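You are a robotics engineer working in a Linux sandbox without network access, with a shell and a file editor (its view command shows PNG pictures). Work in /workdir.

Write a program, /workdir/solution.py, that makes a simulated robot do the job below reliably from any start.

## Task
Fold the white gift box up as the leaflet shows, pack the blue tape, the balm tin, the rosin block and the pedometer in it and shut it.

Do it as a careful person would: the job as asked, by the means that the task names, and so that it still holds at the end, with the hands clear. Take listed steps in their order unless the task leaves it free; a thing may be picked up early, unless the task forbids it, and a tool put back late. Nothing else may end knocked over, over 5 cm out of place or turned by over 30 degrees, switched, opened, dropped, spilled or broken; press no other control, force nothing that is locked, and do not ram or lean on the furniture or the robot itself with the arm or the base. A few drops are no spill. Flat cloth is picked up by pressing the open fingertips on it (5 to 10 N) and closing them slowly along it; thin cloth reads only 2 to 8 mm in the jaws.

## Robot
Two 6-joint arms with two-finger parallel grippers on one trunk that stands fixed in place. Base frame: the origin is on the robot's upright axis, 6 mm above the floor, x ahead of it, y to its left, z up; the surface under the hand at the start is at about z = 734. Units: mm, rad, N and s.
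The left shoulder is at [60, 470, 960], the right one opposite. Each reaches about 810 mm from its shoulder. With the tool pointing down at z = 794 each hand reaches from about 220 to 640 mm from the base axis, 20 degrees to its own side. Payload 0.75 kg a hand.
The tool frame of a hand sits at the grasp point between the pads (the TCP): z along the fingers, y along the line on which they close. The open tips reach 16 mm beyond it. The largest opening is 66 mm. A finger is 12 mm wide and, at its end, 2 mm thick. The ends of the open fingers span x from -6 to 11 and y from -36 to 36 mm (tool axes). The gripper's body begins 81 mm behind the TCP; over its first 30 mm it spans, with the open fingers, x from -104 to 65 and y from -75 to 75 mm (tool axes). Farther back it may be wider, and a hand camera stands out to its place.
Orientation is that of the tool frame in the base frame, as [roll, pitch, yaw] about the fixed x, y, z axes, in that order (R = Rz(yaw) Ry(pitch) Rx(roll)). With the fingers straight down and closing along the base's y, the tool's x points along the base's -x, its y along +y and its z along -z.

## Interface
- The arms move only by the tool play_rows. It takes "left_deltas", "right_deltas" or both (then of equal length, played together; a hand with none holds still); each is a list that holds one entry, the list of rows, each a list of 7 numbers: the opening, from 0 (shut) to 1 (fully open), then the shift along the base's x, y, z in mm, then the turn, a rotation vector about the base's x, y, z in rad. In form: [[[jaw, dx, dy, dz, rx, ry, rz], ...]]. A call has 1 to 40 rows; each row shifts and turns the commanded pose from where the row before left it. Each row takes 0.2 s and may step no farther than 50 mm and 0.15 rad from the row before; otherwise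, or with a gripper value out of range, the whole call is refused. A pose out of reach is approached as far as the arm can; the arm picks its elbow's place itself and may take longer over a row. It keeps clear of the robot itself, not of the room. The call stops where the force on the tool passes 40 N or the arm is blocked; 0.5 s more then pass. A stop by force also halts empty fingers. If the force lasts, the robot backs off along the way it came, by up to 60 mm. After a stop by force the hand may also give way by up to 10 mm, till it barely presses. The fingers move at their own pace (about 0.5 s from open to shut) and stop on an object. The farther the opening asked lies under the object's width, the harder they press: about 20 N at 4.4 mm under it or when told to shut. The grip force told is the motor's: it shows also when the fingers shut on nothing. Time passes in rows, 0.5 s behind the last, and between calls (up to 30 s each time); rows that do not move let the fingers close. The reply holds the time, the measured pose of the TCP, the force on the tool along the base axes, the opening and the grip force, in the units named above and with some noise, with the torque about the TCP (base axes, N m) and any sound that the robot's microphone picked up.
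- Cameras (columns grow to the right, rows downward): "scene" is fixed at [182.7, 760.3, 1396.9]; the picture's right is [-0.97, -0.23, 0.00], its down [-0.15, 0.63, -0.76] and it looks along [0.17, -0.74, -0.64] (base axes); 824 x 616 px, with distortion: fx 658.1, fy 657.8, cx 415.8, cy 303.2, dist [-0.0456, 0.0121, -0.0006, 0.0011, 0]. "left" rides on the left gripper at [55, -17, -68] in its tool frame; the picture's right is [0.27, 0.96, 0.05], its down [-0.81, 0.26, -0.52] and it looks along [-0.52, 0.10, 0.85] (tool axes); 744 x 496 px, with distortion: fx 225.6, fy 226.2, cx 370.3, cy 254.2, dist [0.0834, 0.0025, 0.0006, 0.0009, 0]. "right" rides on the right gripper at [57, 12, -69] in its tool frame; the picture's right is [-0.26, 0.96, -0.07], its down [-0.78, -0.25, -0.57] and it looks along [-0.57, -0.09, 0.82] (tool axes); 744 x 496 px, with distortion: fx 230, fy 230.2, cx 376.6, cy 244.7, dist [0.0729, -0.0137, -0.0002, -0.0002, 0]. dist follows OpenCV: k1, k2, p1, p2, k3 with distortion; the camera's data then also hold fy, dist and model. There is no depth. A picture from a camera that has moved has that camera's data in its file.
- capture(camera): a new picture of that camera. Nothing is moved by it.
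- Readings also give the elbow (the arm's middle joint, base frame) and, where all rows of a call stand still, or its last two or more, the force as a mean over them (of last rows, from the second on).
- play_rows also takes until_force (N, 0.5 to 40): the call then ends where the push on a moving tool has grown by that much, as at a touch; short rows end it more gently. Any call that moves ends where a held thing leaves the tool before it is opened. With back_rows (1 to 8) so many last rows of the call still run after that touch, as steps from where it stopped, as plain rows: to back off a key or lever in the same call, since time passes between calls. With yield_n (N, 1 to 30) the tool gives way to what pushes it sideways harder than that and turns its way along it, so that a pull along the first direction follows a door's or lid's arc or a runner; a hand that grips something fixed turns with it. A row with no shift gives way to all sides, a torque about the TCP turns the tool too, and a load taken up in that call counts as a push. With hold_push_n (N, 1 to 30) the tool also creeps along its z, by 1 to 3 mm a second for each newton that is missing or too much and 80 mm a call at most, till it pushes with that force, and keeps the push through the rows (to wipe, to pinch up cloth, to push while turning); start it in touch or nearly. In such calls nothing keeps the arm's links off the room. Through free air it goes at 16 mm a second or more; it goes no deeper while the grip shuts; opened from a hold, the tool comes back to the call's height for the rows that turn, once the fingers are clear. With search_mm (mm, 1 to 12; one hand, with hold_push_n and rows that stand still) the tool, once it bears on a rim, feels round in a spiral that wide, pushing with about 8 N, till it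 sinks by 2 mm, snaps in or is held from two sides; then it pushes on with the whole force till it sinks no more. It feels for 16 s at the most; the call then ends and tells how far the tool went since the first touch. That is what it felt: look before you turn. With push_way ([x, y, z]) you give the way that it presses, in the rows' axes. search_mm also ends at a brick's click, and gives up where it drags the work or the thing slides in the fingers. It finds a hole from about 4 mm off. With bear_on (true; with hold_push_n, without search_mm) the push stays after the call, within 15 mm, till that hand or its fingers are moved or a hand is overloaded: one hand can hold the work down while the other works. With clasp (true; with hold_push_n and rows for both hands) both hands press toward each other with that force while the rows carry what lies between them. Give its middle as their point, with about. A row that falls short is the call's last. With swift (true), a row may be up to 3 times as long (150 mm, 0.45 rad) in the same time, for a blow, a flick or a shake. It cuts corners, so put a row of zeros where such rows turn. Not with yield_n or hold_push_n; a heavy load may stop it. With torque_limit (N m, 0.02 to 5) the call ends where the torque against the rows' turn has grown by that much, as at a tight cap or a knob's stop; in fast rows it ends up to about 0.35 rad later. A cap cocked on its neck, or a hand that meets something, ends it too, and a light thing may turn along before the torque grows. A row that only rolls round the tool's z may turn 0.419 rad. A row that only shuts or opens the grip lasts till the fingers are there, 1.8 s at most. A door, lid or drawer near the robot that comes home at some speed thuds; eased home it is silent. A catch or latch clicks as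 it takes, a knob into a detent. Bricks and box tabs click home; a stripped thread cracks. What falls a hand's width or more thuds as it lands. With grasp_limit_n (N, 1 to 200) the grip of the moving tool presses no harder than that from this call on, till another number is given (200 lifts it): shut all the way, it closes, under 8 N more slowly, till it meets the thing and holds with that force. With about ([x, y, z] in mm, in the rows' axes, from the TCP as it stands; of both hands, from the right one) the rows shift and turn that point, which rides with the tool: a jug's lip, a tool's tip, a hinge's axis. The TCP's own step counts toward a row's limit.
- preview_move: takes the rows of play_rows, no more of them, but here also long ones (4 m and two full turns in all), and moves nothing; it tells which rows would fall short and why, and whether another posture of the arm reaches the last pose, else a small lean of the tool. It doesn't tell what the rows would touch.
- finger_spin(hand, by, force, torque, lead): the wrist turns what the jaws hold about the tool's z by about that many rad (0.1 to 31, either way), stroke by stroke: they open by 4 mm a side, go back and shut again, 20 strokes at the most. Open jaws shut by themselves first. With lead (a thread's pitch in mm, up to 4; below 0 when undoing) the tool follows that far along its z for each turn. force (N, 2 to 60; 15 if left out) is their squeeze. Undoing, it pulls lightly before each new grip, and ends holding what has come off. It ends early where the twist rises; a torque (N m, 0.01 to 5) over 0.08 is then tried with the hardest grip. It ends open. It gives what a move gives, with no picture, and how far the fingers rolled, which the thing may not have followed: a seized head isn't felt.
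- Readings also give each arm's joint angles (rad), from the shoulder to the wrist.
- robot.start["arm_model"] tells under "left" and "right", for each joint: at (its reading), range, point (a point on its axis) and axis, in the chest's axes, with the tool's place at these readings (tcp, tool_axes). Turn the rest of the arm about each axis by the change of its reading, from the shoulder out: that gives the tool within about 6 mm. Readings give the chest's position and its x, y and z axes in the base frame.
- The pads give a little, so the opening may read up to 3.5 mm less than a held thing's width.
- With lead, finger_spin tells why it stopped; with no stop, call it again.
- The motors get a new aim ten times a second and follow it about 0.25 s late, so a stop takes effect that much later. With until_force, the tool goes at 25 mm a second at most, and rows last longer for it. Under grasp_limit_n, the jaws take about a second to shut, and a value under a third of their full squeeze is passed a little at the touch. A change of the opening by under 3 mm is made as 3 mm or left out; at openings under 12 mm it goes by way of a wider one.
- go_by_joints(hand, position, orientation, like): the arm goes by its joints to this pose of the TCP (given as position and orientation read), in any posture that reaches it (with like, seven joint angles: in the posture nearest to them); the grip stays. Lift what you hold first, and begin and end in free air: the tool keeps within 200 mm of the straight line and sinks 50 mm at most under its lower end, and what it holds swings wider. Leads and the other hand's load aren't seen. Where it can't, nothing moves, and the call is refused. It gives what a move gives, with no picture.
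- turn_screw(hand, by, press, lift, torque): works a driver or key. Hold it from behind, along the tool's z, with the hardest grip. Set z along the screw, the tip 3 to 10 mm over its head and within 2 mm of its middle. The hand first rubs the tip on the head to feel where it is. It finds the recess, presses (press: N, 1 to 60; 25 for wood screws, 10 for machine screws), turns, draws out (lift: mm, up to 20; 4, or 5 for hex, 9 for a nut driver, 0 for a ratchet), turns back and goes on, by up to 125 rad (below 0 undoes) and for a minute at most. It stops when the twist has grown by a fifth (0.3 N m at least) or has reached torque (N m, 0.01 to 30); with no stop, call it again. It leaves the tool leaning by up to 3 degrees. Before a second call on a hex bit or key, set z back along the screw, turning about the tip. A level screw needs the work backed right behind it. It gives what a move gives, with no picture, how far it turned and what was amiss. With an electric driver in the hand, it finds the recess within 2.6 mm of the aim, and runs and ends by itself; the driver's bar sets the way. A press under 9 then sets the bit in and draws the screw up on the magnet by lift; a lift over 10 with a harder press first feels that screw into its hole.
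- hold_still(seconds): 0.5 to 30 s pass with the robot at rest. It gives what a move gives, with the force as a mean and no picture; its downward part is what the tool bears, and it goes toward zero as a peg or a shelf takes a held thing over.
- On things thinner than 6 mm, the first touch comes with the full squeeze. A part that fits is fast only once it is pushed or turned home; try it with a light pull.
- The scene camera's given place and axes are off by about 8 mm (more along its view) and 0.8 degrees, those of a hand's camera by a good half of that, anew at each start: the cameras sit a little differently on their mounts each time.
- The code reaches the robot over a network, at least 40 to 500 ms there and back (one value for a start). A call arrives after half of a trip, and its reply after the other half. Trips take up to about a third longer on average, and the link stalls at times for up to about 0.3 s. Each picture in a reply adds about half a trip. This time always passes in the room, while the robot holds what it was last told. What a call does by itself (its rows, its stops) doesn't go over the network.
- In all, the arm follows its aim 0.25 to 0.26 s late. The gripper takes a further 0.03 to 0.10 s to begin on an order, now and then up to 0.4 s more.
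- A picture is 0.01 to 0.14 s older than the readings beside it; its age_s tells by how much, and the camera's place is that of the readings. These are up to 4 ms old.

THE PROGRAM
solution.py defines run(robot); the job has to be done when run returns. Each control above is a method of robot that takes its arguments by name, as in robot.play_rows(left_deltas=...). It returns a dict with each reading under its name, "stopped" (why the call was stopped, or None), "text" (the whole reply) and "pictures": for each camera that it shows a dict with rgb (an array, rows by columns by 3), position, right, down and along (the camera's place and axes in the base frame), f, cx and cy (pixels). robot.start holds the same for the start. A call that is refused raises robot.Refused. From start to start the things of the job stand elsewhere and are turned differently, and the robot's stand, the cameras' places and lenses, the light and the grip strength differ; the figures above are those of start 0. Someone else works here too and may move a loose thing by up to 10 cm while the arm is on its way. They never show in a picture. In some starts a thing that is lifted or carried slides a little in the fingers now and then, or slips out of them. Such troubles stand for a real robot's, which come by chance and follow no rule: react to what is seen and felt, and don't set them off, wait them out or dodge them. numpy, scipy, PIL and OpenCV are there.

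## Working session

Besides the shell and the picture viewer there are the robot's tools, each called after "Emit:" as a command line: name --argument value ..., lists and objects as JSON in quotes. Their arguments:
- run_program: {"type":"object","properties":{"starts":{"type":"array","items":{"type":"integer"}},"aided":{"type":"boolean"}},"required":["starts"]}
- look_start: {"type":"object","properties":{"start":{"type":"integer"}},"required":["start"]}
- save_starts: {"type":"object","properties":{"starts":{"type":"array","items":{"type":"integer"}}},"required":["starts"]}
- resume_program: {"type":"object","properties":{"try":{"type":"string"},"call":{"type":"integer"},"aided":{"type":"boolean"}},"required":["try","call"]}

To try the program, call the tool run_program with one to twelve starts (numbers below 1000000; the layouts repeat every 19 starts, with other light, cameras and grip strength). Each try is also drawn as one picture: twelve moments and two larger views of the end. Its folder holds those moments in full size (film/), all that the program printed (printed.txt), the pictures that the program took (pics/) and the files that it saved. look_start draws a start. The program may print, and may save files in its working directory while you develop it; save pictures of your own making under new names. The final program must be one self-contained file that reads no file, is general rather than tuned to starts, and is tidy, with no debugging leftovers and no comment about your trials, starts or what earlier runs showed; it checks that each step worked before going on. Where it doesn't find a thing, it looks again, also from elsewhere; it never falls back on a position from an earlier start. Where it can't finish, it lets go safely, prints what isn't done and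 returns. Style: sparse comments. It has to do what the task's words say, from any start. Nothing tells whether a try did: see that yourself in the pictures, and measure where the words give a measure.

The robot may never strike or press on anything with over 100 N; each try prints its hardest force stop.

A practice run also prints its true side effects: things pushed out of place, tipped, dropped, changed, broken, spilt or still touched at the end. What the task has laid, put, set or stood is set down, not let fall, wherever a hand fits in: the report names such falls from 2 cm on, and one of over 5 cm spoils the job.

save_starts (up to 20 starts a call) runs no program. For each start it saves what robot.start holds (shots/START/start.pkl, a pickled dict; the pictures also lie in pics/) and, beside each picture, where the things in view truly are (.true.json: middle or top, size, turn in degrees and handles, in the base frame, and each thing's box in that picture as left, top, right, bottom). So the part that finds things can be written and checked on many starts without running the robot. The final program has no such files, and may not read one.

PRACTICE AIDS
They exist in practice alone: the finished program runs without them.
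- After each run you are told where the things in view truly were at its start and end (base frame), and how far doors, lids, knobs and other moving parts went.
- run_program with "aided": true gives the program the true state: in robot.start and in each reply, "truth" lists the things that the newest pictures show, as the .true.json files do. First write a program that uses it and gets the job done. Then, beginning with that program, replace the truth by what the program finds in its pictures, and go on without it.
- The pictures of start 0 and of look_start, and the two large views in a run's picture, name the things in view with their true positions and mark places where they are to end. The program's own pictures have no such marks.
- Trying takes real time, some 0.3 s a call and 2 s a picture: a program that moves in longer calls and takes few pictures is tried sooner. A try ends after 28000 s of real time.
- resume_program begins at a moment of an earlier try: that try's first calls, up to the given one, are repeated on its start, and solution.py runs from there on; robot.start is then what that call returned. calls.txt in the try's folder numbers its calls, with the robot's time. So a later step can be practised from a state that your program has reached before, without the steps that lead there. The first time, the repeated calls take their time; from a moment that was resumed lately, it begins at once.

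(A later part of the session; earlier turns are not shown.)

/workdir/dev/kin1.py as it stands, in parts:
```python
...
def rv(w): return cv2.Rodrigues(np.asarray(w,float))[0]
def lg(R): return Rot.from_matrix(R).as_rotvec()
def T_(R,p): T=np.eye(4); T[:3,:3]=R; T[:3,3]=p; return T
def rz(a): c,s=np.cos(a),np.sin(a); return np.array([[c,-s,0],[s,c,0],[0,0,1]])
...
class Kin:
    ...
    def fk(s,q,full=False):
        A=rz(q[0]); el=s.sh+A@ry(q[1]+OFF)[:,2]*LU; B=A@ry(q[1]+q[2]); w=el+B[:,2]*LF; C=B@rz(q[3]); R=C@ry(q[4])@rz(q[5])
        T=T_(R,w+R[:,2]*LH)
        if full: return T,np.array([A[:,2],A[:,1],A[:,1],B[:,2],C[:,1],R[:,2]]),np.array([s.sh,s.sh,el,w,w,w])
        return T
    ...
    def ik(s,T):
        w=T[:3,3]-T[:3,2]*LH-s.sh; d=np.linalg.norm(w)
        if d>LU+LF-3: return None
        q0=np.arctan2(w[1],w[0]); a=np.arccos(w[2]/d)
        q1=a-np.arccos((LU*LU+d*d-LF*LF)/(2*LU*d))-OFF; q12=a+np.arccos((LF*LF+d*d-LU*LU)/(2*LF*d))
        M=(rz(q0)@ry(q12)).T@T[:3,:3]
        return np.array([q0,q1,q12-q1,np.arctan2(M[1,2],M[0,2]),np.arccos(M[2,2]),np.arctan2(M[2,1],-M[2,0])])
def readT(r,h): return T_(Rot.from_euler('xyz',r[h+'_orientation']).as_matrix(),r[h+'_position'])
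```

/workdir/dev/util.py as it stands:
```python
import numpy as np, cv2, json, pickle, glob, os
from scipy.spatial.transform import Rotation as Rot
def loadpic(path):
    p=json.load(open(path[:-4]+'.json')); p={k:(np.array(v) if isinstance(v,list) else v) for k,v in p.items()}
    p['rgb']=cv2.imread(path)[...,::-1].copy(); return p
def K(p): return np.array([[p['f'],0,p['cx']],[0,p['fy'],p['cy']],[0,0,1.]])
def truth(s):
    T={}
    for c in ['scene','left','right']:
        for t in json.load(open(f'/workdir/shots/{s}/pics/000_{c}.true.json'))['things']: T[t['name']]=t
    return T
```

```bash
cd /workdir; cat > dev/flat.py <<'E'
from util import *; from kin1 import *
from scipy.optimize import least_squares
from scipy.ndimage import map_coordinates
half=np.array([(0,-187.3),(27.2,-187.3),(29.2,-190.4),(60.4,-190.4),(62.4,-187.3),(75.9,-187.3),(78.8,-141.5),(78.8,-134.5),(84.6,-134.5),(84.6,-143.2),(117.8,-143.2),(127.8,-122.7),(127.8,-83),(129.6,-83),(129.6,83),(127.8,83),(127.8,118.8),(117.6,138.9),(84.7,138.9),(84.7,135),(77.7,135),(77.7,140.9),(86.3,143.1),(97.6,151.7),(108.2,167.8),(117.1,184.7),(117.1,275.8),(78,291.2),(77.8,298),(72.3,298),(60.6,337.7),(0,337.7)],float)
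slot=np.array([(26.6,-82),(26.6,-77.8),(63,-77.8),(63,-82)],float)
S=np.array([(half[i],half[i+1]) for i in range(len(half)-1)]+[(slot[i],slot[(i+1)%4]) for i in range(4)]); S=np.concatenate([S,S[:,::-1]*[-1,1]])
P=[];D=[]
for a,b in S:
    L=np.linalg.norm(b-a); n=int(L/2.5)
    if L>8:
      for t in (np.arange(n)+.5)/n: P.append([*(a+(b-a)*t),1.5]); D.append([*((b-a)/L),0])
P=np.array(P);D=np.array(D)
def proj(p,x,P): return cv2.projectPoints(P,x[:3],x[3:],K(p),p['dist'])[0][:,0]
def match(p,x,rad):
    uv=proj(p,x,P); t=proj(p,x,P+D*.1)-uv; t/=np.linalg.norm(t,axis=1)[:,None]
    n=np.stack([-t[:,1],t[:,0]],1); o=proj(p,x,P+np.cross(D,[0,0,1])*.1)-uv; n*=np.sign((n*o).sum(1))[:,None]
    k=np.arange(-rad,rad+.01,.25); q=uv[:,None]+n[:,None]*k[None,:,None]
    v=map_coordinates(p['g'],[q[...,1],q[...,0]],order=1,cval=np.nan)
    gr=(v[:,:-4]-v[:,4:]); ok=np.isfinite(gr).all(1)&(v.min(1)>35); gr=np.nan_to_num(gr)
    j=gr.argmax(1); ok&=(gr.max(1)>8)&(j>0)&(j<gr.shape[1]-1)
    Pc=P@rv(x[:3]).T+x[3:]; ok&=Pc[:,2]>0.45*np.linalg.norm(Pc,axis=1)
    return ok,uv+n*k[j+2][:,None],n
def camT(p): return T_(Rot.from_matrix(np.stack([p['right'],p['down'],p['along']]).T).as_matrix(),p['position'])
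def fit(p,C,B,rads=[24,16,10,6,4,3,3]):
    p['g']=cv2.GaussianBlur(p['rgb'][...,0].astype(np.float32),(0,0),.6)
    M=np.linalg.inv(C)@B; x=np.r_[lg(M[:3,:3]),M[:3,3]]
    for rad in rads:
        ok,m,n=match(p,x,rad)
        if ok.sum()<20: return C,0,9
        r=least_squares(lambda x:((proj(p,x,P[ok])-m[ok])*n[ok]).sum(1),x,loss='cauchy',f_scale=rad/5,x_scale=[.003]*3+[1]*3); x=r.x
    return B@np.linalg.inv(T_(rv(x[:3]),x[3:])),ok.sum(),np.median(abs(r.fun))
def trueB(things):
    T={t['name']:t for t in things}; A=[];Bp=[]
    for n,pv,c in [('front wall',(0,-86.6),(0,-110.8)),('left side',(-81.5,0),(-105.6,0)),('right side',(81.5,0),(105.6,0)),('inner wall',(0,-141.5),(0,-165.1)),('back wall',(0,86.6),(0,110.8)),('wall top',(0,-134.6),(0,-138.2)),('left front ear',(-106.2,-83.1),(-105.5,-112.5)),('left back ear',(-106.2,83.2),(-105.5,110.2))]:
        t=T.get('white gift box '+n)
        if t: A+=[pv,c]; Bp+=[t['pivot'],t['centre']]
    A=np.array(A)@[1,1j]; Bp=np.array(Bp); b=Bp[:,:2]@[1,1j]; yaw=np.angle(((b-b.mean())*np.conj(A-A.mean())).sum()); c=b.mean()-A.mean()*np.exp(1j*yaw)
    t=T['white gift box']
    return T_(rz(yaw),[c.real,c.imag,(sum(t['foot_top_z'])+t['centre'][2])/3])
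E
cat > tmp/a.py <<'E'
import sys; sys.path.insert(0,'dev')
from flat import *
np.set_printoptions(precision=1,suppress=True,linewidth=200)
OUT={}
for st in [0,16]:
  s,L=pickle.load(open(f'runs/005_start{st}/log.pkl','rb')); B=trueB(s['truth'])
  for h in ('left','right'):
    k=Kin(s,h); O=[]; E=[]
    for i,e in enumerate([e for e in L if e['h']==h]):
        T=readT(e['r'],h); q=k.ik(T); qc=k.ik(e['T']); E.append(qc-q)
        if 'pic' in e:
            C=camT(e['pic']); Ct,n,md=fit(e['pic'],C,B); M=np.linalg.inv(readT(s,h))@camT(s['pictures'][h]); T=C@np.linalg.inv(M); Tt=Ct@np.linalg.inv(M)
            O.append((k.ik(T),T,Tt,n,md,qc))
            if st==0 and h=='left' and i<14: print(i,q,n,round(md,2),Tt[:3,3]-T[:3,3],np.degrees(lg(Tt[:3,:3]@T[:3,:3].T)),'dq',(qc-q)*1000,T[:3,3]-e['T'][:3,3])
        elif st==0 and h=='left' and (i<41 or i>54): print(T[:3,3]-[380,60,820],(qc-q)*1000,e['r'][h+'_wrist_force'])
    print(st,h,np.percentile(E[:26],[10,90],axis=0)*1000)
    OUT[st,h]=(k,O)
pickle.dump(OUT,open('tmp/cal.pkl','wb'))
E
python3 tmp/a.py
```

```text
0 [-0.9  0.3  2.  -0.2  0.6 -0.8] 501 0.22 [-5.1  5.8  2.6] [-0.  -0.1 -0.3] dq [  0.2  -4.7  -1.4   2.3 -12.2  -3.9] [-2.7  2.6 -2.6]
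1 [-0.8  0.5  1.6  0.1  1.1  1.3] 370 0.25 [6.3 2.5 4.6] [ 0.4 -0.  -0.2] dq [ -3.    9.4  12.2  23.8 -53.5 -15.9] [-5.1  2.1  7.9]
2 [-1.   0.4  1.8  0.4  1.1  0.3] 458 0.24 [2.  4.6 6.4] [ 0.3  0.  -0.2] dq [-10.9 -19.6  25.   39.1 -35.2 -46.9] [-1.7  2.1 -3.6]
3 [-0.7  0.5  1.7 -0.1  0.9  0. ] 295 0.25 [-1.1  7.4  4.4] [ 0.1  0.1 -0.2] dq [ -6.5  26.6 -17.4  26.  -17.8 -27.5] [-4.9  2.8  7.9]
4 [-0.9  0.8  1.1  0.3  1.6  1.6] 299 0.25 [ 7.5 -1.4  3.3] [ 0.4 -0.1 -0.3] dq [ -6.4  -6.1  28.9  13.8 -56.5  -9.3] [-2.5  2.7  7.1]
5 [-0.7  0.3  1.9 -0.1  0.9  1.1] 446 0.25 [5.  5.5 4. ] [ 0.3 -0.  -0.2] dq [ -6.9 -22.5  31.3  21.  -63.2 -30.8] [-3.6  1.4 -1.8]
6 [-0.8  0.6  1.4  0.1  1.2  1.7] 410 0.24 [ 6.7 -0.6  5. ] [ 0.4 -0.1 -0.2] dq [ -4.1  -6.1  36.2  13.3 -71.1  -6.1] [-2.3  3.   6.1]
7 [-0.9  0.5  1.6  0.2  1.   0.6] 368 0.23 [3.2 5.8 5.2] [ 0.4  0.  -0.2] dq [-12.7 -25.2  22.3  40.8 -44.  -41.6] [-2.7  3.7 -7.5]
8 [-0.7  0.4  1.6 -0.2  1.2  1.7] 387 0.25 [7.4 1.8 3.2] [ 0.4 -0.1 -0.2] dq [ -0.8 -37.   33.8   1.3 -59.8   7.3] [-3.1  1.7 -6.1]
9 [-0.6  1.1  0.7 -0.1  2.   0.7] 121 0.23 [-0.9 -3.6 17.2] [ 2.7 -6.1 -3.5] dq [ -6.4  16.3 -17.8  23.6 -18.5   2.1] [-3.6  1.3  7.7]
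10 [-1.2  0.7  1.7  0.8  1.   0.8] 280 0.25 [ 3.1 -0.3  6.7] [ 0.6 -0.1 -0.2] dq [ -7.  -18.   19.7  55.4 -33.6 -59.3] [-3.1  6.4 -6.5]
11 [-1.1  0.8  1.4  0.4  1.3 -0.9] 365 0.23 [-3.5  4.5  4.9] [ 0.1  0.1 -0.3] dq [ -0.3  33.5 -32.4  10.4   9.4 -19. ] [-3.3  2.6  7.7]
12 [-0.8  0.5  1.6 -0.1  1.1 -0.4] 452 0.25 [-2.9  6.5  3.9] [ 0.   0.  -0.2] dq [ -2.  -11.9  -3.8  13.2  -8.6  -6.8] [-3.6  1.8 -6.2]
13 [-0.5  0.8  1.4 -0.7  1.3  2.2] 347 0.22 [ 7.7  2.5 -0.1] [ 0.3 -0.2 -0.1] dq [  3.1  -4.1  27.6 -18.4 -56.6  34.1] [-4.2  1.1  6.4]
[-1.3  3.2  6.8] [ -4.8  28.3 -28.7   8.5  10.3  -4.8] [-12.0, 15.7, 0.4]
[-1.  3.  7.] [ -2.   31.7 -34.4   8.5  12.6  -1.9] [-11.7, 16.0, 0.0]
[-0.3  1.9  5.9] [  1.2  30.  -35.2   8.5  15.2   1.3] [-12.8, 14.7, 1.1]
[1.7 1.7 6.3] [  1.4  30.1 -34.2   8.5  13.9   1.6] [-14.1, 15.2, 1.1]
[3.5 1.4 6.1] [  2.1  29.6 -33.9   8.5  14.2   2.2] [-13.7, 14.7, 0.2]
[5.2 1.6 5.9] [  2.2  30.6 -36.6   8.6  15.9   2.4] [-12.5, 14.9, 1.1]
[7.5 1.6 5.8] [  1.8  29.9 -35.7   8.6  15.7   1.9] [-13.7, 15.7, 0.4]
[7.5 1.6 5.8] [ -1.2  25.4 -27.2   8.6  11.6  -1. ] [-10.9, 14.9, 0.8]
[7.4 1.6 5.8] [ -4.   21.2 -19.2   8.6   7.8  -3.8] [2.3, -2.1, 2.9]
[4.7 1.7 3.6] [ -2.7  16.7 -18.5   7.6   7.4  -2.2] [7.0, -7.2, 2.5]
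[2.1 2.3 1.5] [ -2.7  13.5 -20.1   8.1   7.9  -2.4] [7.1, -8.2, 0.7]
[0.6 1.9 0.4] [ -3.    9.6 -16.8   8.1   8.5  -2.7] [8.4, -10.3, 1.9]
[-2.4  3.4 -2.9] [ -3.1   4.6 -19.4   7.6   7.4  -2.6] [10.3, -12.3, -0.9]
[-4.5  3.6 -4.9] [ -3.3   0.3 -18.5   8.    8.1  -3.1] [10.2, -13.0, -1.3]
[-7.1  3.9 -7. ] [ -2.6  -3.5 -19.1   7.8   8.9  -2.4] [11.9, -13.7, -2.5]
[-6.7 -0.9  7.2] [ -1.8  26.1 -30.3   6.6  10.4  -0.9] [-9.5, 13.9, -0.3]
[-6.9 -0.5  7.2] [ -2.1  22.7 -31.1   7.   11.9  -1.4] [-9.2, 12.7, 0.0]
[-6.9 -1.1  8.6] [ -1.4  20.2 -28.6   7.   11.8  -0.6] [-10.6, 14.1, -1.4]
[-7.2 -0.7  8.8] [ -1.8  17.9 -30.7   8.   14.2  -1.4] [-8.8, 12.9, -2.3]
[-7.3  0.1  9. ] [ -2.3  14.6 -31.1   7.1  13.5  -1.5] [-7.3, 10.9, -1.6]
[-7.7  0.6  9.5] [ -2.4  11.7 -31.    7.6  12.   -1.8] [-7.0, 10.7, -3.2]
[-7.7  0.5  9.5] [ -2.3  14.3 -28.7   7.6   7.1  -1.7] [-6.7, 11.2, -1.4]
[-7.5  0.3  9.5] [ -2.5  17.8 -28.    8.1   5.1  -2.1] [-5.7, 8.0, 0.4]
[-6.9 -0.9  9.7] [ -2.   21.  -26.1   8.    6.5  -1.6] [-1.0, 2.6, 2.1]
[-6.5 -1.4  9.7] [ -2.1  24.2 -24.9   8.3   5.7  -1.9] [-5.0, 4.9, 1.8]
[-5.6 -2.3  9.7] [ -1.6  26.6 -22.2   5.9   6.   -0.4] [0.8, -0.8, 3.3]
[-5.1 -3.1  9.5] [ -2.1  28.7 -19.7   7.7   5.2  -1.6] [2.9, -2.4, 4.1]
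[-4.7 -3.7  9.1] [ -2.3  31.7 -19.6   8.7   6.5  -2.3] [2.4, -2.6, 4.9]
[-4.7 -3.7  6.7] [ -2.3  31.2 -20.2   8.7   7.6  -2.4] [2.6, -3.6, 5.7]
[-48.  317.3 186.1] [ -3.6  -7.7  28.3  15.1 -25.1  -4.9] [12.1, -4.9, 1.3]
0 left [[ -8.7 -21.1 -27.3 -22.8 -60.  -36.2]
 [  7.8  30.7  30.1  35.1   6.3  23.4]]
0 right [[ -1.5 -41.7 -26.6 -19.2 -22.3 -12.1]
 [  9.4  12.1  17.8  15.4  18.1  14.1]]
16 left [[-12.6 -29.5 -18.9 -21.  -65.5 -32.9]
 [  5.4  25.5  45.7  35.6   6.6  21.2]]
16 right [[ -6.2 -32.6 -22.6 -20.2 -16.9 -11.9]
 [  8.4   9.2   8.   20.2  13.4  13.7]]
```

```bash
cd /workdir; cat > tmp/b.py <<'E'
import sys; sys.path.insert(0,'dev')
from flat import *
np.set_printoptions(precision=1,suppress=True,linewidth=200)
OUT=pickle.load(open('tmp/cal.pkl','rb'))
def grav(k,q):
    T,A,P=k.fk(q,True); g=np.array([0,0,-9.81e-3])
    ms=[(1,.8,(P[1]+2*P[2])/3),(2,.75,(P[2]+1.5*P[3])/2.5),(4,.115,P[3]+T[:3,2]*45),(5,.6,T[:3,3]+T[:3,:3]@[-24,0,-95])]
    return np.array([sum(A[j]@np.cross(c-P[j],m*g) for l,m,c in ms if l>=j) for j in range(6)])
for key,(k,O) in OUT.items():
    O=[o for o in O if o[3]>200 and o[4]<.4]
    print(key,len(O),'raw deg',np.median([np.degrees(np.linalg.norm(lg(o[2][:3,:3]@o[1][:3,:3].T))) for o in O]))
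    G=[grav(k,o[0]) for o in O]
    for mode in range(3):
        def res(x,raw=False):
            r=[]
            for o,g in zip(O,G):
                q=o[0]+(x[6:12] if mode else 0)+(x[12:18]*g if mode>1 else 0)
                T=k.fk(q)@T_(rv(x[:3]),x[3:6]); r.append(np.r_[o[2][:3,3]-T[:3,3],200*lg(o[2][:3,:3]@T[:3,:3].T)])
            return np.array(r) if raw else np.r_[np.ravel(r),x[:3]*30,x[3:6]*.1,x[6:]*3]
        x=least_squares(res,np.zeros(18),loss='soft_l1',x_scale='jac').x
        print('  ',mode,x[:3]*1000,x[3:6],x[6:12]*1000,x[12:]*1000,'rms',np.sqrt((res(x,True)**2).mean(0)))
    if key==(16,'left'):
        for o,g in zip(O,G): print(o[0],(k.ik(o[2]@np.linalg.inv(T_(rv(x[:3]),x[3:6])))-o[0])*1000,g*10)
E
python3 tmp/b.py
```

```text
(0, 'left') 25 raw deg 0.3595236582993622
   0 [1.3 2.9 3.9] [ 5.3  4.1 -4.2] [0. 0. 0. 0. 0. 0.] [0. 0. 0. 0. 0. 0.] rms [0.6 0.9 0.3 0.6 0.5 0.3]
   1 [2.5 2.6 0. ] [ 5.   3.8 -4.6] [ 0.9 -0.5  2.7  3.5 -1.8  3.2] [0. 0. 0. 0. 0. 0.] rms [0.2 0.3 0.3 0.3 0.2 0.2]
   2 [2.7 3.1 0. ] [ 5.1  3.8 -4.7] [ 0.9 -3.   6.7  3.4 -2.2  3.3] [-0.   0.4 -1.3 -6.2  0.5  2.1] rms [0.2 0.3 0.3 0.2 0.2 0.1]
(0, 'right') 24 raw deg 3.200847695311742
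   0 [-20.6  26.1 -21.5] [  0.5  -1.7 -10.3] [0. 0. 0. 0. 0. 0.] [0. 0. 0. 0. 0. 0.] rms [5.8 7.  2.2 7.9 6.4 1.8]
   1 [  0.9 -10.5  -0.4] [ -4.3   2.7 -12.8] [-18.1  25.3 -35.7   2.1  69.1 -38.1] [0. 0. 0. 0. 0. 0.] rms [0.8 1.4 0.8 0.8 0.7 0.8]
   2 [ 1.2 -9.  -0.4] [ -3.9   2.7 -13.4] [-18.1  43.8 -37.2   1.2  67.8 -39.7] [ -0.   -2.1   0.2 -18.4  -2.8  81.8] rms [0.7 1.2 0.4 1.  0.8 0.5]
(16, 'left') 18 raw deg 4.293411345346682
   0 [ 45.9 -29.2  -6.7] [-4.4  1.   0.4] [0. 0. 0. 0. 0. 0.] [0. 0. 0. 0. 0. 0.] rms [ 3.8  2.2  3.2  8.9 11.9  3.3]
   1 [5.4 4.9 0.6] [-4.5  2.   4.3] [ 29.2 -13.4  11.2 -80.3   1.   56.1] [0. 0. 0. 0. 0. 0.] rms [0.6 0.7 0.4 0.4 0.5 0.3]
   2 [5.2 5.1 0.6] [-4.6  2.1  4.7] [ 29.5 -20.8  20.3 -81.    1.7  56.6] [ 0.   0.9 -2.8  5.7 -3.5 -9.8] rms [0.6 0.6 0.3 0.4 0.6 0.3]
[-1.   0.4  1.9 -0.1  0.7 -0.9] [ 30.9 -14.1   9.3 -88.1   5.1  64.1] [ 0.  61.6 29.4 -0.5  2.3 -0.3]
[-0.9  0.6  1.5  0.1  1.2  1.2] [ 30.5 -15.5  15.1 -80.7  -3.3  57.6] [ 0.  70.  29.   0.7 -0.6 -0.2]
[-1.   0.4  1.6  0.4  1.2  0.3] [ 28.3 -16.2  12.2 -79.7  -2.   53.8] [ 0.  66.  30.4 -1.6  0.2  0.4]
[-0.8  0.3  1.8 -0.1  1.   1. ] [ 30.6 -15.2  12.  -82.2   0.6  58.7] [ 0.  58.7 30.6  1.3  1.2  0. ]
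[-0.9  0.6  1.2  0.1  1.3  1.7] [ 30.5 -15.7  14.3 -81.6  -2.3  56.9] [ 0.  75.8 32.7  0.4 -0.2 -0. ]
[-0.9  0.5  1.5  0.2  1.1  0.6] [ 27.6 -16.7  14.7 -79.8  -1.7  52.6] [ 0.  73.2 32.7 -0.1  1.6  0.2]
[-0.8  0.5  1.5 -0.2  1.2  1.6] [ 32.5 -16.7  16.2 -82.5  -1.   61.3] [ 0.  68.6 31.5  2.3 -0.4 -0.1]
[-0.9  0.5  1.5 -0.1  1.2 -0.5] [ 30.  -14.4  11.9 -81.6   1.7  58.1] [ 0.  72.4 32.4 -0.1  1.1 -0.1]
[-1.   0.6  1.5  0.1  1.1 -1.2] [ 29.6 -14.5  10.9 -82.7   1.3  58.9] [ 0.  71.6 29.5 -1.5  0.1  0.1]
[-0.8  1.1  0.5 -0.4  1.9 -2. ] [ 28.8 -40.9  64.7 -73.2 -24.8  69.7] [ 0.  89.2 31.3  1.2 -2.7  0.7]
[-0.9  0.3  1.8 -0.3  0.6 -0.8] [ 31.9 -14.3   9.3 -89.4   6.9  65.3] [ 0.  62.4 31.5 -0.1  3.  -0.5]
[-0.9  0.4  1.5 -0.   1.3 -1.3] [ 31.9 -10.8   4.4 -82.1   7.1  59.8] [ 0.  67.2 31.2 -1.1 -0.4  0.2]
[-0.6  0.4  2.  -0.7  0.8  0.9] [ 32.6 -11.1   8.5 -80.1   8.1  59.7] [ 0.  59.3 26.1  2.7 -0.4 -0.6]
[-0.9  0.6  1.5  0.1  1.   1.1] [ 28.7 -16.8  16.1 -81.5  -3.7  55.4] [ 0.  72.5 31.2  0.5  1.   0.1]
[-0.8  1.1  0.5 -0.2  1.8 -2.2] [ 30.9 -24.4  35.2 -81.6 -10.3  58.3] [ 0.  89.5 32.1  0.2 -2.2  0.4]
[-0.9  0.6  1.4  0.1  1.2  0.3] [ 29.  -13.6  10.3 -80.5   2.1  55.8] [ 0.  74.9 31.9  0.1  0.9  0. ]
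[-0.6  0.5  1.8 -1.   0.7  1.5] [ 31.8 -13.3  13.3 -83.9   7.2  60.7] [ 0.  67.3 27.   3.2 -1.3 -0.3]
[-0.9  0.4  1.6  0.   1.1  0.2] [ 29.3 -16.4  14.8 -81.2  -2.   57.4] [ 0.  66.7 31.7  0.2  1.4  0. ]
(16, 'right') 25 raw deg 3.999630615140551
   0 [ 15.1  15.6 -58.9] [0.2 1.2 2.6] [0. 0. 0. 0. 0. 0.] [0. 0. 0. 0. 0. 0.] rms [1.5 2.2 1.7 4.9 6.9 1.7]
   1 [-14.6   2.1  -0.2] [ 0.5  1.8 -0.9] [ 19.    5.1   0.9 -46.5 -12.6 -23.5] [0. 0. 0. 0. 0. 0.] rms [0.4 0.3 0.5 0.6 0.5 0.3]
   2 [-14.6   2.1  -0.2] [ 0.5  1.7 -1.1] [ 19.1   4.7  -9.1 -46.8 -13.2 -23.6] [ 0.   0.1  3.4 -3.5  1.1 15.7] rms [0.4 0.3 0.4 0.5 0.4 0.3]
```

```bash
cd /workdir; cat > tmp/b2.py <<'E'
import sys; sys.path.insert(0,'dev')
from flat import *
np.set_printoptions(precision=1,suppress=True,linewidth=200)
def grav(k,q):
    T,A,P=k.fk(q,True); g=np.array([0,0,-9.81e-3])
    ms=[(1,.8,(P[1]+2*P[2])/3),(2,.75,(P[2]+1.5*P[3])/2.5),(4,.115,P[3]+T[:3,2]*45),(5,.6,T[:3,3]+T[:3,:3]@[-24,0,-95])]
    return np.array([sum(A[j]@np.cross(c-P[j],m*g) for l,m,c in ms if l>=j) for j in range(6)])
for st in [0,16]:
  s,L=pickle.load(open(f'runs/005_start{st}/log.pkl','rb'))
  for h in ('left','right'):
    k=Kin(s,h); E=[e for e in L if e['h']==h][:27]
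    Q=np.array([k.ik(readT(r,h)) for r in [s]+[e['r'] for e in E]]); dQ=np.diff(Q,axis=0); Q=Q[1:]; G=np.array([grav(k,q) for q in Q]); mv=abs(dQ)>.03
    def lag(x): return np.array([k.ik(T_(e['T'][:3,:3]@rv(x[:3]),e['T'][:3,3]+x[3:6])) for e in E])-Q
    def res(x): return np.r_[((lag(x)-np.sign(dQ)*(x[6:12]+x[12:18]*abs(G))-x[18:]*G)*mv).ravel()*1000,x[12:]*100]
    x=least_squares(res,np.zeros(24),loss='soft_l1',x_scale='jac').x
    print(st,h,s[h+'_orientation'],x[:3]*1000,x[3:6],x[6:12]*1000,x[12:18]*1000,x[18:]*1000,'rms',np.sqrt((res(x)[:-12].reshape(-1,6)**2).mean(0)))
    if (st,h)==(0,'left'):
        for a,b,g,e in list(zip(dQ,lag(x),G,E))[:27]: print((a/e['n']*1000).round(),(b*1000).round(),g[1:5])
E
python3 tmp/b2.py
```

```text
0 left [3.126, -0.007, 3.142] [ 21.9 -11.7   0.1] [-1.  -0.  13.6] [ 3.  14.7 -7.1  2.8  3.3  3.9] [ -0.    0.8   5.   -1.6 -12.4  11. ] [  0.   -3.9  -0.2 -14.2 -15.7 -25.4] rms [1.5 2.1 3.1 2.  2.9 3.2]
[  28.  -37.  127.  -21. -115.   40.] [  0. -45.  12.  -3.  -9.  -2.] [ 5.9  2.8 -0.   0.2]
[  6.  10. -18.  16.  28. 114.] [  3.  -8. -11.   2.   4.   4.] [ 6.8  2.8  0.1 -0.1]
[ -31.  -22.   21.   56.   -6. -160.] [ -2. -48.  11.   2.  -5.  -4.] [ 6.3  2.9 -0.2  0. ]
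[ 29.  16.  -5. -62. -22. -37.] [ 2. -9. -8. -1. -3. -3.] [6.7 2.8 0.  0.1]
[-11.  18. -39.  20.  46.  98.] [ -4. -10.  -9.   4.   5.   4.] [ 8.   2.9 -0.  -0.3]
[ 17. -61.  90. -37. -82. -55.] [  2. -43.   7.  -5.  -4.  -7.] [5.6 2.9 0.1 0.1]
[-11.  40. -75.  32.  43.  90.] [ -3. -11.  -6.   1.  -2.   6.] [ 7.3  3.2  0.  -0. ]
[  -7.   -8.   27.    3.  -30. -135.] [ -4. -47.   4.   3.  -3.  -5.] [7.  3.1 0.  0.2]
[ 22.  -8.   0. -52.  29. 155.] [  2. -44.  -3.  -3.   8.   4.] [ 6.6  3.   0.2 -0.1]
[  6.  63. -78.   5.  75. -97.] [  1.  -9. -10.   1.   4.  -3.] [ 8.7  2.9  0.2 -0.4]
[-37. -34.  67.  66. -71.   9.] [ -3. -45.   3.   6.   1.  -2.] [ 7.   2.5 -0.2 -0.1]
[   4.    8.  -19.  -22.   21. -104.] [  1. -11.  -5.   4.   0. -10.] [ 7.8  2.8 -0.3 -0.2]
[ 53. -47.  33. -92. -42.  76.] [  3. -46.   5.  -3.  -2.   3.] [7.  3.1 0.  0.1]
[ 14.  15. -12. -33.  12. 143.] [  3. -16.   2.  -8.  -4.   8.] [ 7.7  2.8  0.4 -0.3]
[ -18.    7.   -9.   38.   15. -122.] [ -5. -10.  -7.   8.   7. -12.] [ 8.2  2.7 -0.3 -0.4]
[ -8. -47.  64.  23. -86.  55.] [ -5. -50.   9.   8.  -4.   2.] [ 7.5  2.8 -0.4 -0.1]
[ 31. -23.  30. -77. -38.  -8.] [  4. -47.   7.  -4.  -2.  -4.] [ 6.8  2.8 -0.1  0. ]
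[ 13.  41. -79. -41.  68. -73.] [  4. -12.  -6.  -8.   4.  -7.] [ 8.6  3.1  0.1 -0.3]
[ -3. -56.  93.   0. -97. 104.] [ -4. -44.   8.  -1.  -4.   6.] [6.  3.  0.  0.3]
[  1.  16. -48.  57. 107. -89.] [  2.  -5. -13.  -1.   7.  -2.] [ 6.5  3.  -0.1 -0. ]
[ 25.  -0.  26. -50. -28. 159.] [  7. -38.   4.  -7.   2.  11.] [ 5.9  2.4  0.3 -0.1]
[-36.  11. -34.  77.   7.  14.] [-2. -9. -7.  1. -3.  5.] [7.  3.  0.1 0.1]
[   4.   15.  -29.  -11.   24. -116.] [  4. -10. -11.  -4.   7.  -1.] [ 8.6  3.2  0.  -0.2]
[ -10. -106.  209.  -13. -183.   30.] [ -1. -45.   6.   2.  -6.  -1.] [ 6.2  2.7 -0.   0.1]
[ -0.   7. -14.  15.  20. 112.] [ -1.  -6. -11.   3.   3.   8.] [7.2 3.1 0.  0.1]
[  29.   -2.   37. -122.  -40.  142.] [  6. -42.   4.  -4.   2.   8.] [ 6.6  2.5  0.3 -0.2]
[ -23.   10.  -36.   64.   24. -159.] [ -5. -11.  -5.   4.   1.  -3.] [ 7.9  3.2 -0.1  0.1]
0 right [-3.136, -0.007, -3.14] [ -8.2 -13.7   0.9] [-0.1 -0.8  5.4] [ 3.  17.8 18.8  1.3  5.1  4.5] [ -0.    0.7  -4.    7.3 -11.   -4.9] [ 0.  -4.  -0.7  2.  14.   0.4] rms [1.  2.7 5.6 1.5 4.5 2.5]
16 left [3.128, -0.007, 3.14] [ 25.2 -13.4  -0.8] [ 0.7 -1.4 12.7] [ 2.3 20.4  2.7  1.7  5.1  3.3] [ 0.  -0.1  1.1 14.4  2.4  5.8] [  0.   -3.2  -2.3  -1.5   3.3 -18.9] rms [2.  2.9 4.5 3.2 3.6 4.3]
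16 right [3.141, -0.011, -3.14] [ -2.3 -17.1   1.3] [0.7 0.9 4.4] [ 2.9  5.5 39.1  3.6  6.5  4.7] [ -0.    1.9 -10.2  -8.8 -29.7 -15. ] [ -0.   -3.2  -2.5 -19.7 -19.7  11.9] rms [1.3 3.8 8.2 2.9 6.4 3.3]
```

```bash
cd /workdir
cat > src/00_head.py <<'E'
"""Fold a flat mailer box, pack four goods in it and shut it, with two soft arms."""
import cv2
import numpy as np
from scipy.ndimage import map_coordinates
from scipy.optimize import least_squares
from scipy.spatial.transform import Rotation

X, Y, Z = np.eye(3)
HANDS = ("left", "right")
rad, deg = np.radians, np.degrees


class Failed(Exception):
    """A step could not be done."""


# ---------------------------------------------------------------- geometry

def vec(*v):
    return np.array(v, float)


def norm(v):
    return np.linalg.norm(v, axis=-1)


def unit(v):
    v = np.asarray(v, float)
    return v / np.maximum(norm(v), 1e-9)[..., None]


def rot(w):
    return cv2.Rodrigues(np.asarray(w, float))[0]


def rotvec(R):
    return Rotation.from_matrix(R).as_rotvec()


def pose(R=np.eye(3), p=(0, 0, 0)):
    T = np.eye(4)
    T[:3, :3], T[:3, 3] = R, p
    return T


def shift(*p):
    return pose(p=p)


def twist(x):
    return pose(rot(x[:3]), x[3:6])


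def untwist(T):
    return np.r_[rotvec(T[:3, :3]), T[:3, 3]]


def inv(T):
    return pose(T[:3, :3].T, -T[:3, :3].T @ T[:3, 3])


def apply(T, P):
    return np.asarray(P, float) @ T[:3, :3].T + T[:3, 3]


def turn(point, axis, degrees):
    R = rot(np.asarray(axis, float) * rad(degrees))
    return pose(R, point - R @ point)


def level(x, y, z, yaw):
    return pose(rot(Z * yaw), (x, y, z))


def heading(T):
    return np.arctan2(T[1, 0], T[0, 0])


def blend(A, B, t):
    R = rot(rotvec(B[:3, :3] @ A[:3, :3].T) * t) @ A[:3, :3]
    return pose(R, A[:3, 3] + (B[:3, 3] - A[:3, 3]) * t)


def gap(A, B):
    return norm(B[:3, 3] - A[:3, 3]), norm(rotvec(B[:3, :3] @ A[:3, :3].T))


def tool(p, spin=0, lean=(0, 0)):
    """Fingertips at p, pointing down. The jaws close along y turned by spin degrees;
    the hand's body leans toward +x and +y by the two lean angles."""
    return pose(rot(rad([-lean[1], lean[0], 0])) @ rot(Z * rad(spin)) @ rot(Y * np.pi), p)

E
cat > src/10_arm.py <<'E'

# ---------------------------------------------------------------- arms

UPPER, FORE, HAND, BEND = 305.85, 300.0, 215.74, 0.19595
TIP = 16.0
OPEN = 66.0
DEAD_BAND = vec(3, 19, 8, 3, 4, 4) * 1e-3


class Arm:
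    """Kinematics, calibration and friction model of one arm. Poses are those of the fingertips."""

    def __init__(self, name, start):
        model = start["arm_model"][name]
        self.name = name
        self.side = 1 if name == "left" else -1
        self.shoulder = np.add(model["point"][1], start["chest position"])
        self.limits = np.array(model["range"])[[0, 1, 3, 4, 5, 6]] + [0.07, -0.07]
        self.limits[2, 0], self.limits[4, 0] = 0.42, 0.16
        self.offset = np.zeros(6)
        self.read(start)
        self.bracket = inv(self.fk(self.q)) @ camera_pose(start["pictures"][name])
        self.mount = np.zeros(6)
        self.jaw = self.width
        # Servo lag: dead bands, joint biases, and the offset of the robot's own aim.
        self.servo = np.r_[DEAD_BAND, np.zeros(12)]
        self.servo_cov = np.diag(np.r_[0.25 * DEAD_BAND, np.zeros(12)] ** 2)
        self.rebase()

    def read(self, reply):
        R = Rotation.from_euler("xyz", reply[self.name + "_orientation"]).as_matrix()
        self.q = self.ik(pose(R, reply[self.name + "_position"]) @ shift(0, 0, TIP))
        self.width = reply[self.name + "_width"]

    def rebase(self):
        self.aim = self.fk(self.q)
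        self.goal = self.q.copy()
        self.way = np.zeros(6)
        spread = np.r_[np.zeros(6), DEAD_BAND * 0.6, [0.015] * 3, [3, 3, 6]]
        self.servo_cov += np.diag(spread ** 2)

    def chain(self, q):
        A = rot(Z * q[0])
        elbow = self.shoulder + A @ rot(Y * (q[1] + BEND))[:, 2] * UPPER
        B = A @ rot(Y * (q[1] + q[2]))
        wrist = elbow + B[:, 2] * FORE
        C = B @ rot(Z * q[3])
        R = C @ rot(Y * q[4]) @ rot(Z * q[5])
        axes = np.array([Z, A[:, 1], A[:, 1], B[:, 2], C[:, 1], R[:, 2]])
        points = np.array([self.shoulder, self.shoulder, elbow, wrist, wrist, wrist])
        return pose(R, wrist + R[:, 2] * HAND), axes, points

    def fk(self, q):
        return self.chain(q)[0]

    def ik(self, T):
        w = T[:3, 3] - T[:3, 2] * HAND - self.shoulder
        d = min(norm(w), UPPER + FORE - 1e-3)
        waist, slope = np.arctan2(w[1], w[0]), np.arccos(w[2] / norm(w))
        upper = slope - np.arccos((UPPER ** 2 + d * d - FORE ** 2) / (2 * UPPER * d)) - BEND
        fore = slope + np.arccos((FORE ** 2 + d * d - UPPER ** 2) / (2 * FORE * d))
        M = (rot(Z * waist) @ rot(Y * fore)).T @ T[:3, :3]
        return vec(waist, upper, fore - upper, np.arctan2(M[1, 2], M[0, 2]),
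                   np.arccos(np.clip(M[2, 2], -1, 1)), np.arctan2(M[2, 1], -M[2, 0]))

    def joints(self, T):
        return self.ik(T) - self.offset

    def margin(self, q):
        return min((q - self.limits[:, 0]).min(), (self.limits[:, 1] - q).min())

    @property
    def at(self):
        return self.fk(self.q + self.offset)

    @property
    def target(self):
        return self.fk(self.goal + self.offset)

    def lag_terms(self, q):
        T, axes, points = self.chain(q)
        J = np.vstack([T[:3, :3].T @ axes.T, np.cross(axes, T[:3, 3] - points).T])
        return np.hstack([np.diag(self.way), np.eye(6), np.linalg.inv(J)])

    def learn_lag(self, moved):
        self.servo_cov[6:12, 6:12] += np.eye(6) * (0.0012 + 0.006 * min(moved, 0.5)) ** 2
        sliding = abs(self.way) > 0.99
        H = self.lag_terms(self.q)[sliding]
        miss = (self.ik(self.aim) - self.q)[sliding] - H @ self.servo
        S = H @ self.servo_cov @ H.T + np.eye(len(H)) * 0.001 ** 2
        gain = self.servo_cov @ H.T @ np.linalg.inv(S)
        self.servo += gain @ miss
        self.servo_cov -= gain @ H @ self.servo_cov

    def aims(self, q):
        """Aims that bring the joints to q; where a joint reverses, its dead band is taken up first."""
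        before = self.way
        self.way = np.clip(before + (q - self.goal) / 0.0004, -1, 1)
        reverses = (abs(self.way - before) * DEAD_BAND).max() > 0.009
        steps = [self.goal, q] if reverses and abs(q - self.goal).max() < 0.05 else [q]
        self.goal = q
        return [self.fk(s + self.lag_terms(s) @ self.servo) for s in steps]

    def row(self, T, jaw):
        A, B = self.aim @ shift(0, 0, -TIP), T @ shift(0, 0, -TIP)
        self.aim, self.jaw = T, jaw
        return np.r_[np.clip(jaw / OPEN, 0, 1), B[:3, 3] - A[:3, 3], rotvec(B[:3, :3] @ A[:3, :3].T)].tolist()

    def line(self, stops, step):
        """Joint and jaw samples along straight lines through (pose, jaw) stops."""
        T0, jaw0, samples = self.target, self.jaw, []
        for stop in stops:
            T, jaw = stop if isinstance(stop, tuple) else (stop, jaw0)
            mm, angle = gap(T0, T)
            n = int(max(mm / step, angle / min(0.1, step * 0.02), 0.01) + 0.999)
            samples += [(self.joints(blend(T0, T, i / n)), jaw0 + (jaw - jaw0) * i / n) for i in range(1, n + 1)]
            T0, jaw0 = T, jaw
        return samples

    def swing(self, T, jaw):
        q = self.joints(T)
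        n = int(max(abs(q - self.goal).max() / 0.11, gap(self.target, T)[0] / 28)) + 2
        return [(self.goal + (q - self.goal) * t, jaw) for t in np.r_[np.arange(1, n), n - 0.3, n] / n]


class Rig:
    """Plays joint paths on the robot."""

    def __init__(self, robot):
        self.robot = robot
        self.left, self.right = self.arms = [Arm(name, robot.start) for name in HANDS]
        self.sounds = []

    def play(self, paths, free=True, **options):
        for arm, path in paths.items():
            if min(arm.margin(q) for q, _ in path) < min(0, arm.margin(arm.goal)) - 0.02:
                raise Failed(f"a pose is out of the {arm.name} arm's reach")
        began = {arm: arm.goal for arm in paths}
        rows = {arm: [] for arm in paths}
        for i in range(max(map(len, paths.values())) + 1):
            now = {arm: path[min(i, len(path) - 1)] for arm, path in paths.items()}
            aims = {arm: arm.aims(now[arm][0]) for arm in paths}
            for k in range(-max(map(len, aims.values())), 0):
                legs = {arm: (arm.aim, a[k] if len(a) >= -k else arm.aim) for arm, a in aims.items()}
                n = int(max((gap(*leg) / vec(42, 0.145)).max() for leg in legs.values())) + 1
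                for arm, leg in legs.items():
                    rows[arm] += [arm.row(blend(*leg, j / n), now[arm][1]) for j in range(1, n + 1)]
        for i in range(0, max(map(len, rows.values())), 40):
            reply = self.robot.play_rows(**{a.name + "_deltas": [r[i:i + 40]] for a, r in rows.items()}, **options)
            for arm in self.arms:
                arm.read(reply)
            self.sounds += [line for line in reply["text"].splitlines() if "click" in line or "thud" in line]
            if reply["stopped"] or "out of reach" in reply["text"]:
                for arm in paths:
                    arm.rebase()
                raise Failed(f"a move was cut short ({reply['stopped'] or 'out of reach'})")
        if free:
            for arm in paths:
                arm.learn_lag(abs(arm.goal - began[arm]).max())

    def move(self, arm, *stops, step=12, free=True, **options):
        self.play({arm: arm.line(stops, step)}, free, **options)

    def work(self, arm, *stops, step=3, **options):
        self.move(arm, *stops, step=step, free=False, **options)

    def swing(self, arm, T, jaw=None):
        self.play({arm: arm.swing(T, arm.jaw if jaw is None else jaw)})

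    def settle(self, arm, within=0.8):
        goal = arm.goal
        for _ in range(3):
            if gap(arm.at, arm.target)[0] < within:
                break
            arm.goal = arm.q
            self.play({arm: [(goal, arm.jaw)]})

    def grip(self, arm, jaw, **options):
        self.play({arm: [(arm.goal, jaw)] * 3}, False, **options)

E
cat > dev/build.py <<'E'
import sys, glob, base64, zlib, os
a=sys.argv[1:]
src=''.join(open(f).read() for f in sorted(glob.glob('/workdir/src/*.py')))
if a[:1]!=['final']:
    o=dict(x.split('=') for x in a); st='None'
    if 'from' in o:
        run,stage=o['from'].split(':'); f=glob.glob(f'/workdir/runs/{run}/ck_{stage}_[0-9]*.pkl')[0]
        st=repr(base64.b64encode(zlib.compress(open(f,'rb').read()))); print('resume',f'runs/{run}','call',f.split('_')[-1][:-4]); o['stage']=stage
    src+=f'\nSTATE={st}\nOPT={o!r}\n'+open('/workdir/dev/harness.py').read()
    if 'exp' in o: src+=open('/workdir/dev/exp.py').read()
compile(src,'solution.py','exec')
open('/workdir/solution.py','w').write(src)
E
python3 - <<'E'
import cv2,numpy as np
o=[]
for s,h in [(9,'left'),(0,'left'),(0,'right'),(3,'left'),(5,'left'),(7,'right')]:
    im=cv2.imread(f'/workdir/shots/{s}/pics/000_{h}.png')[170:350,230:530]
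    o.append(cv2.resize((255*(im/255.)**.55).astype(np.uint8),None,fx=2.4,fy=2.4,interpolation=cv2.INTER_CUBIC))
cv2.imwrite('/workdir/tmp/m.png',np.vstack([np.hstack(o[i:i+2]) for i in (0,2,4)]))
E
```

```text
(no output)
```

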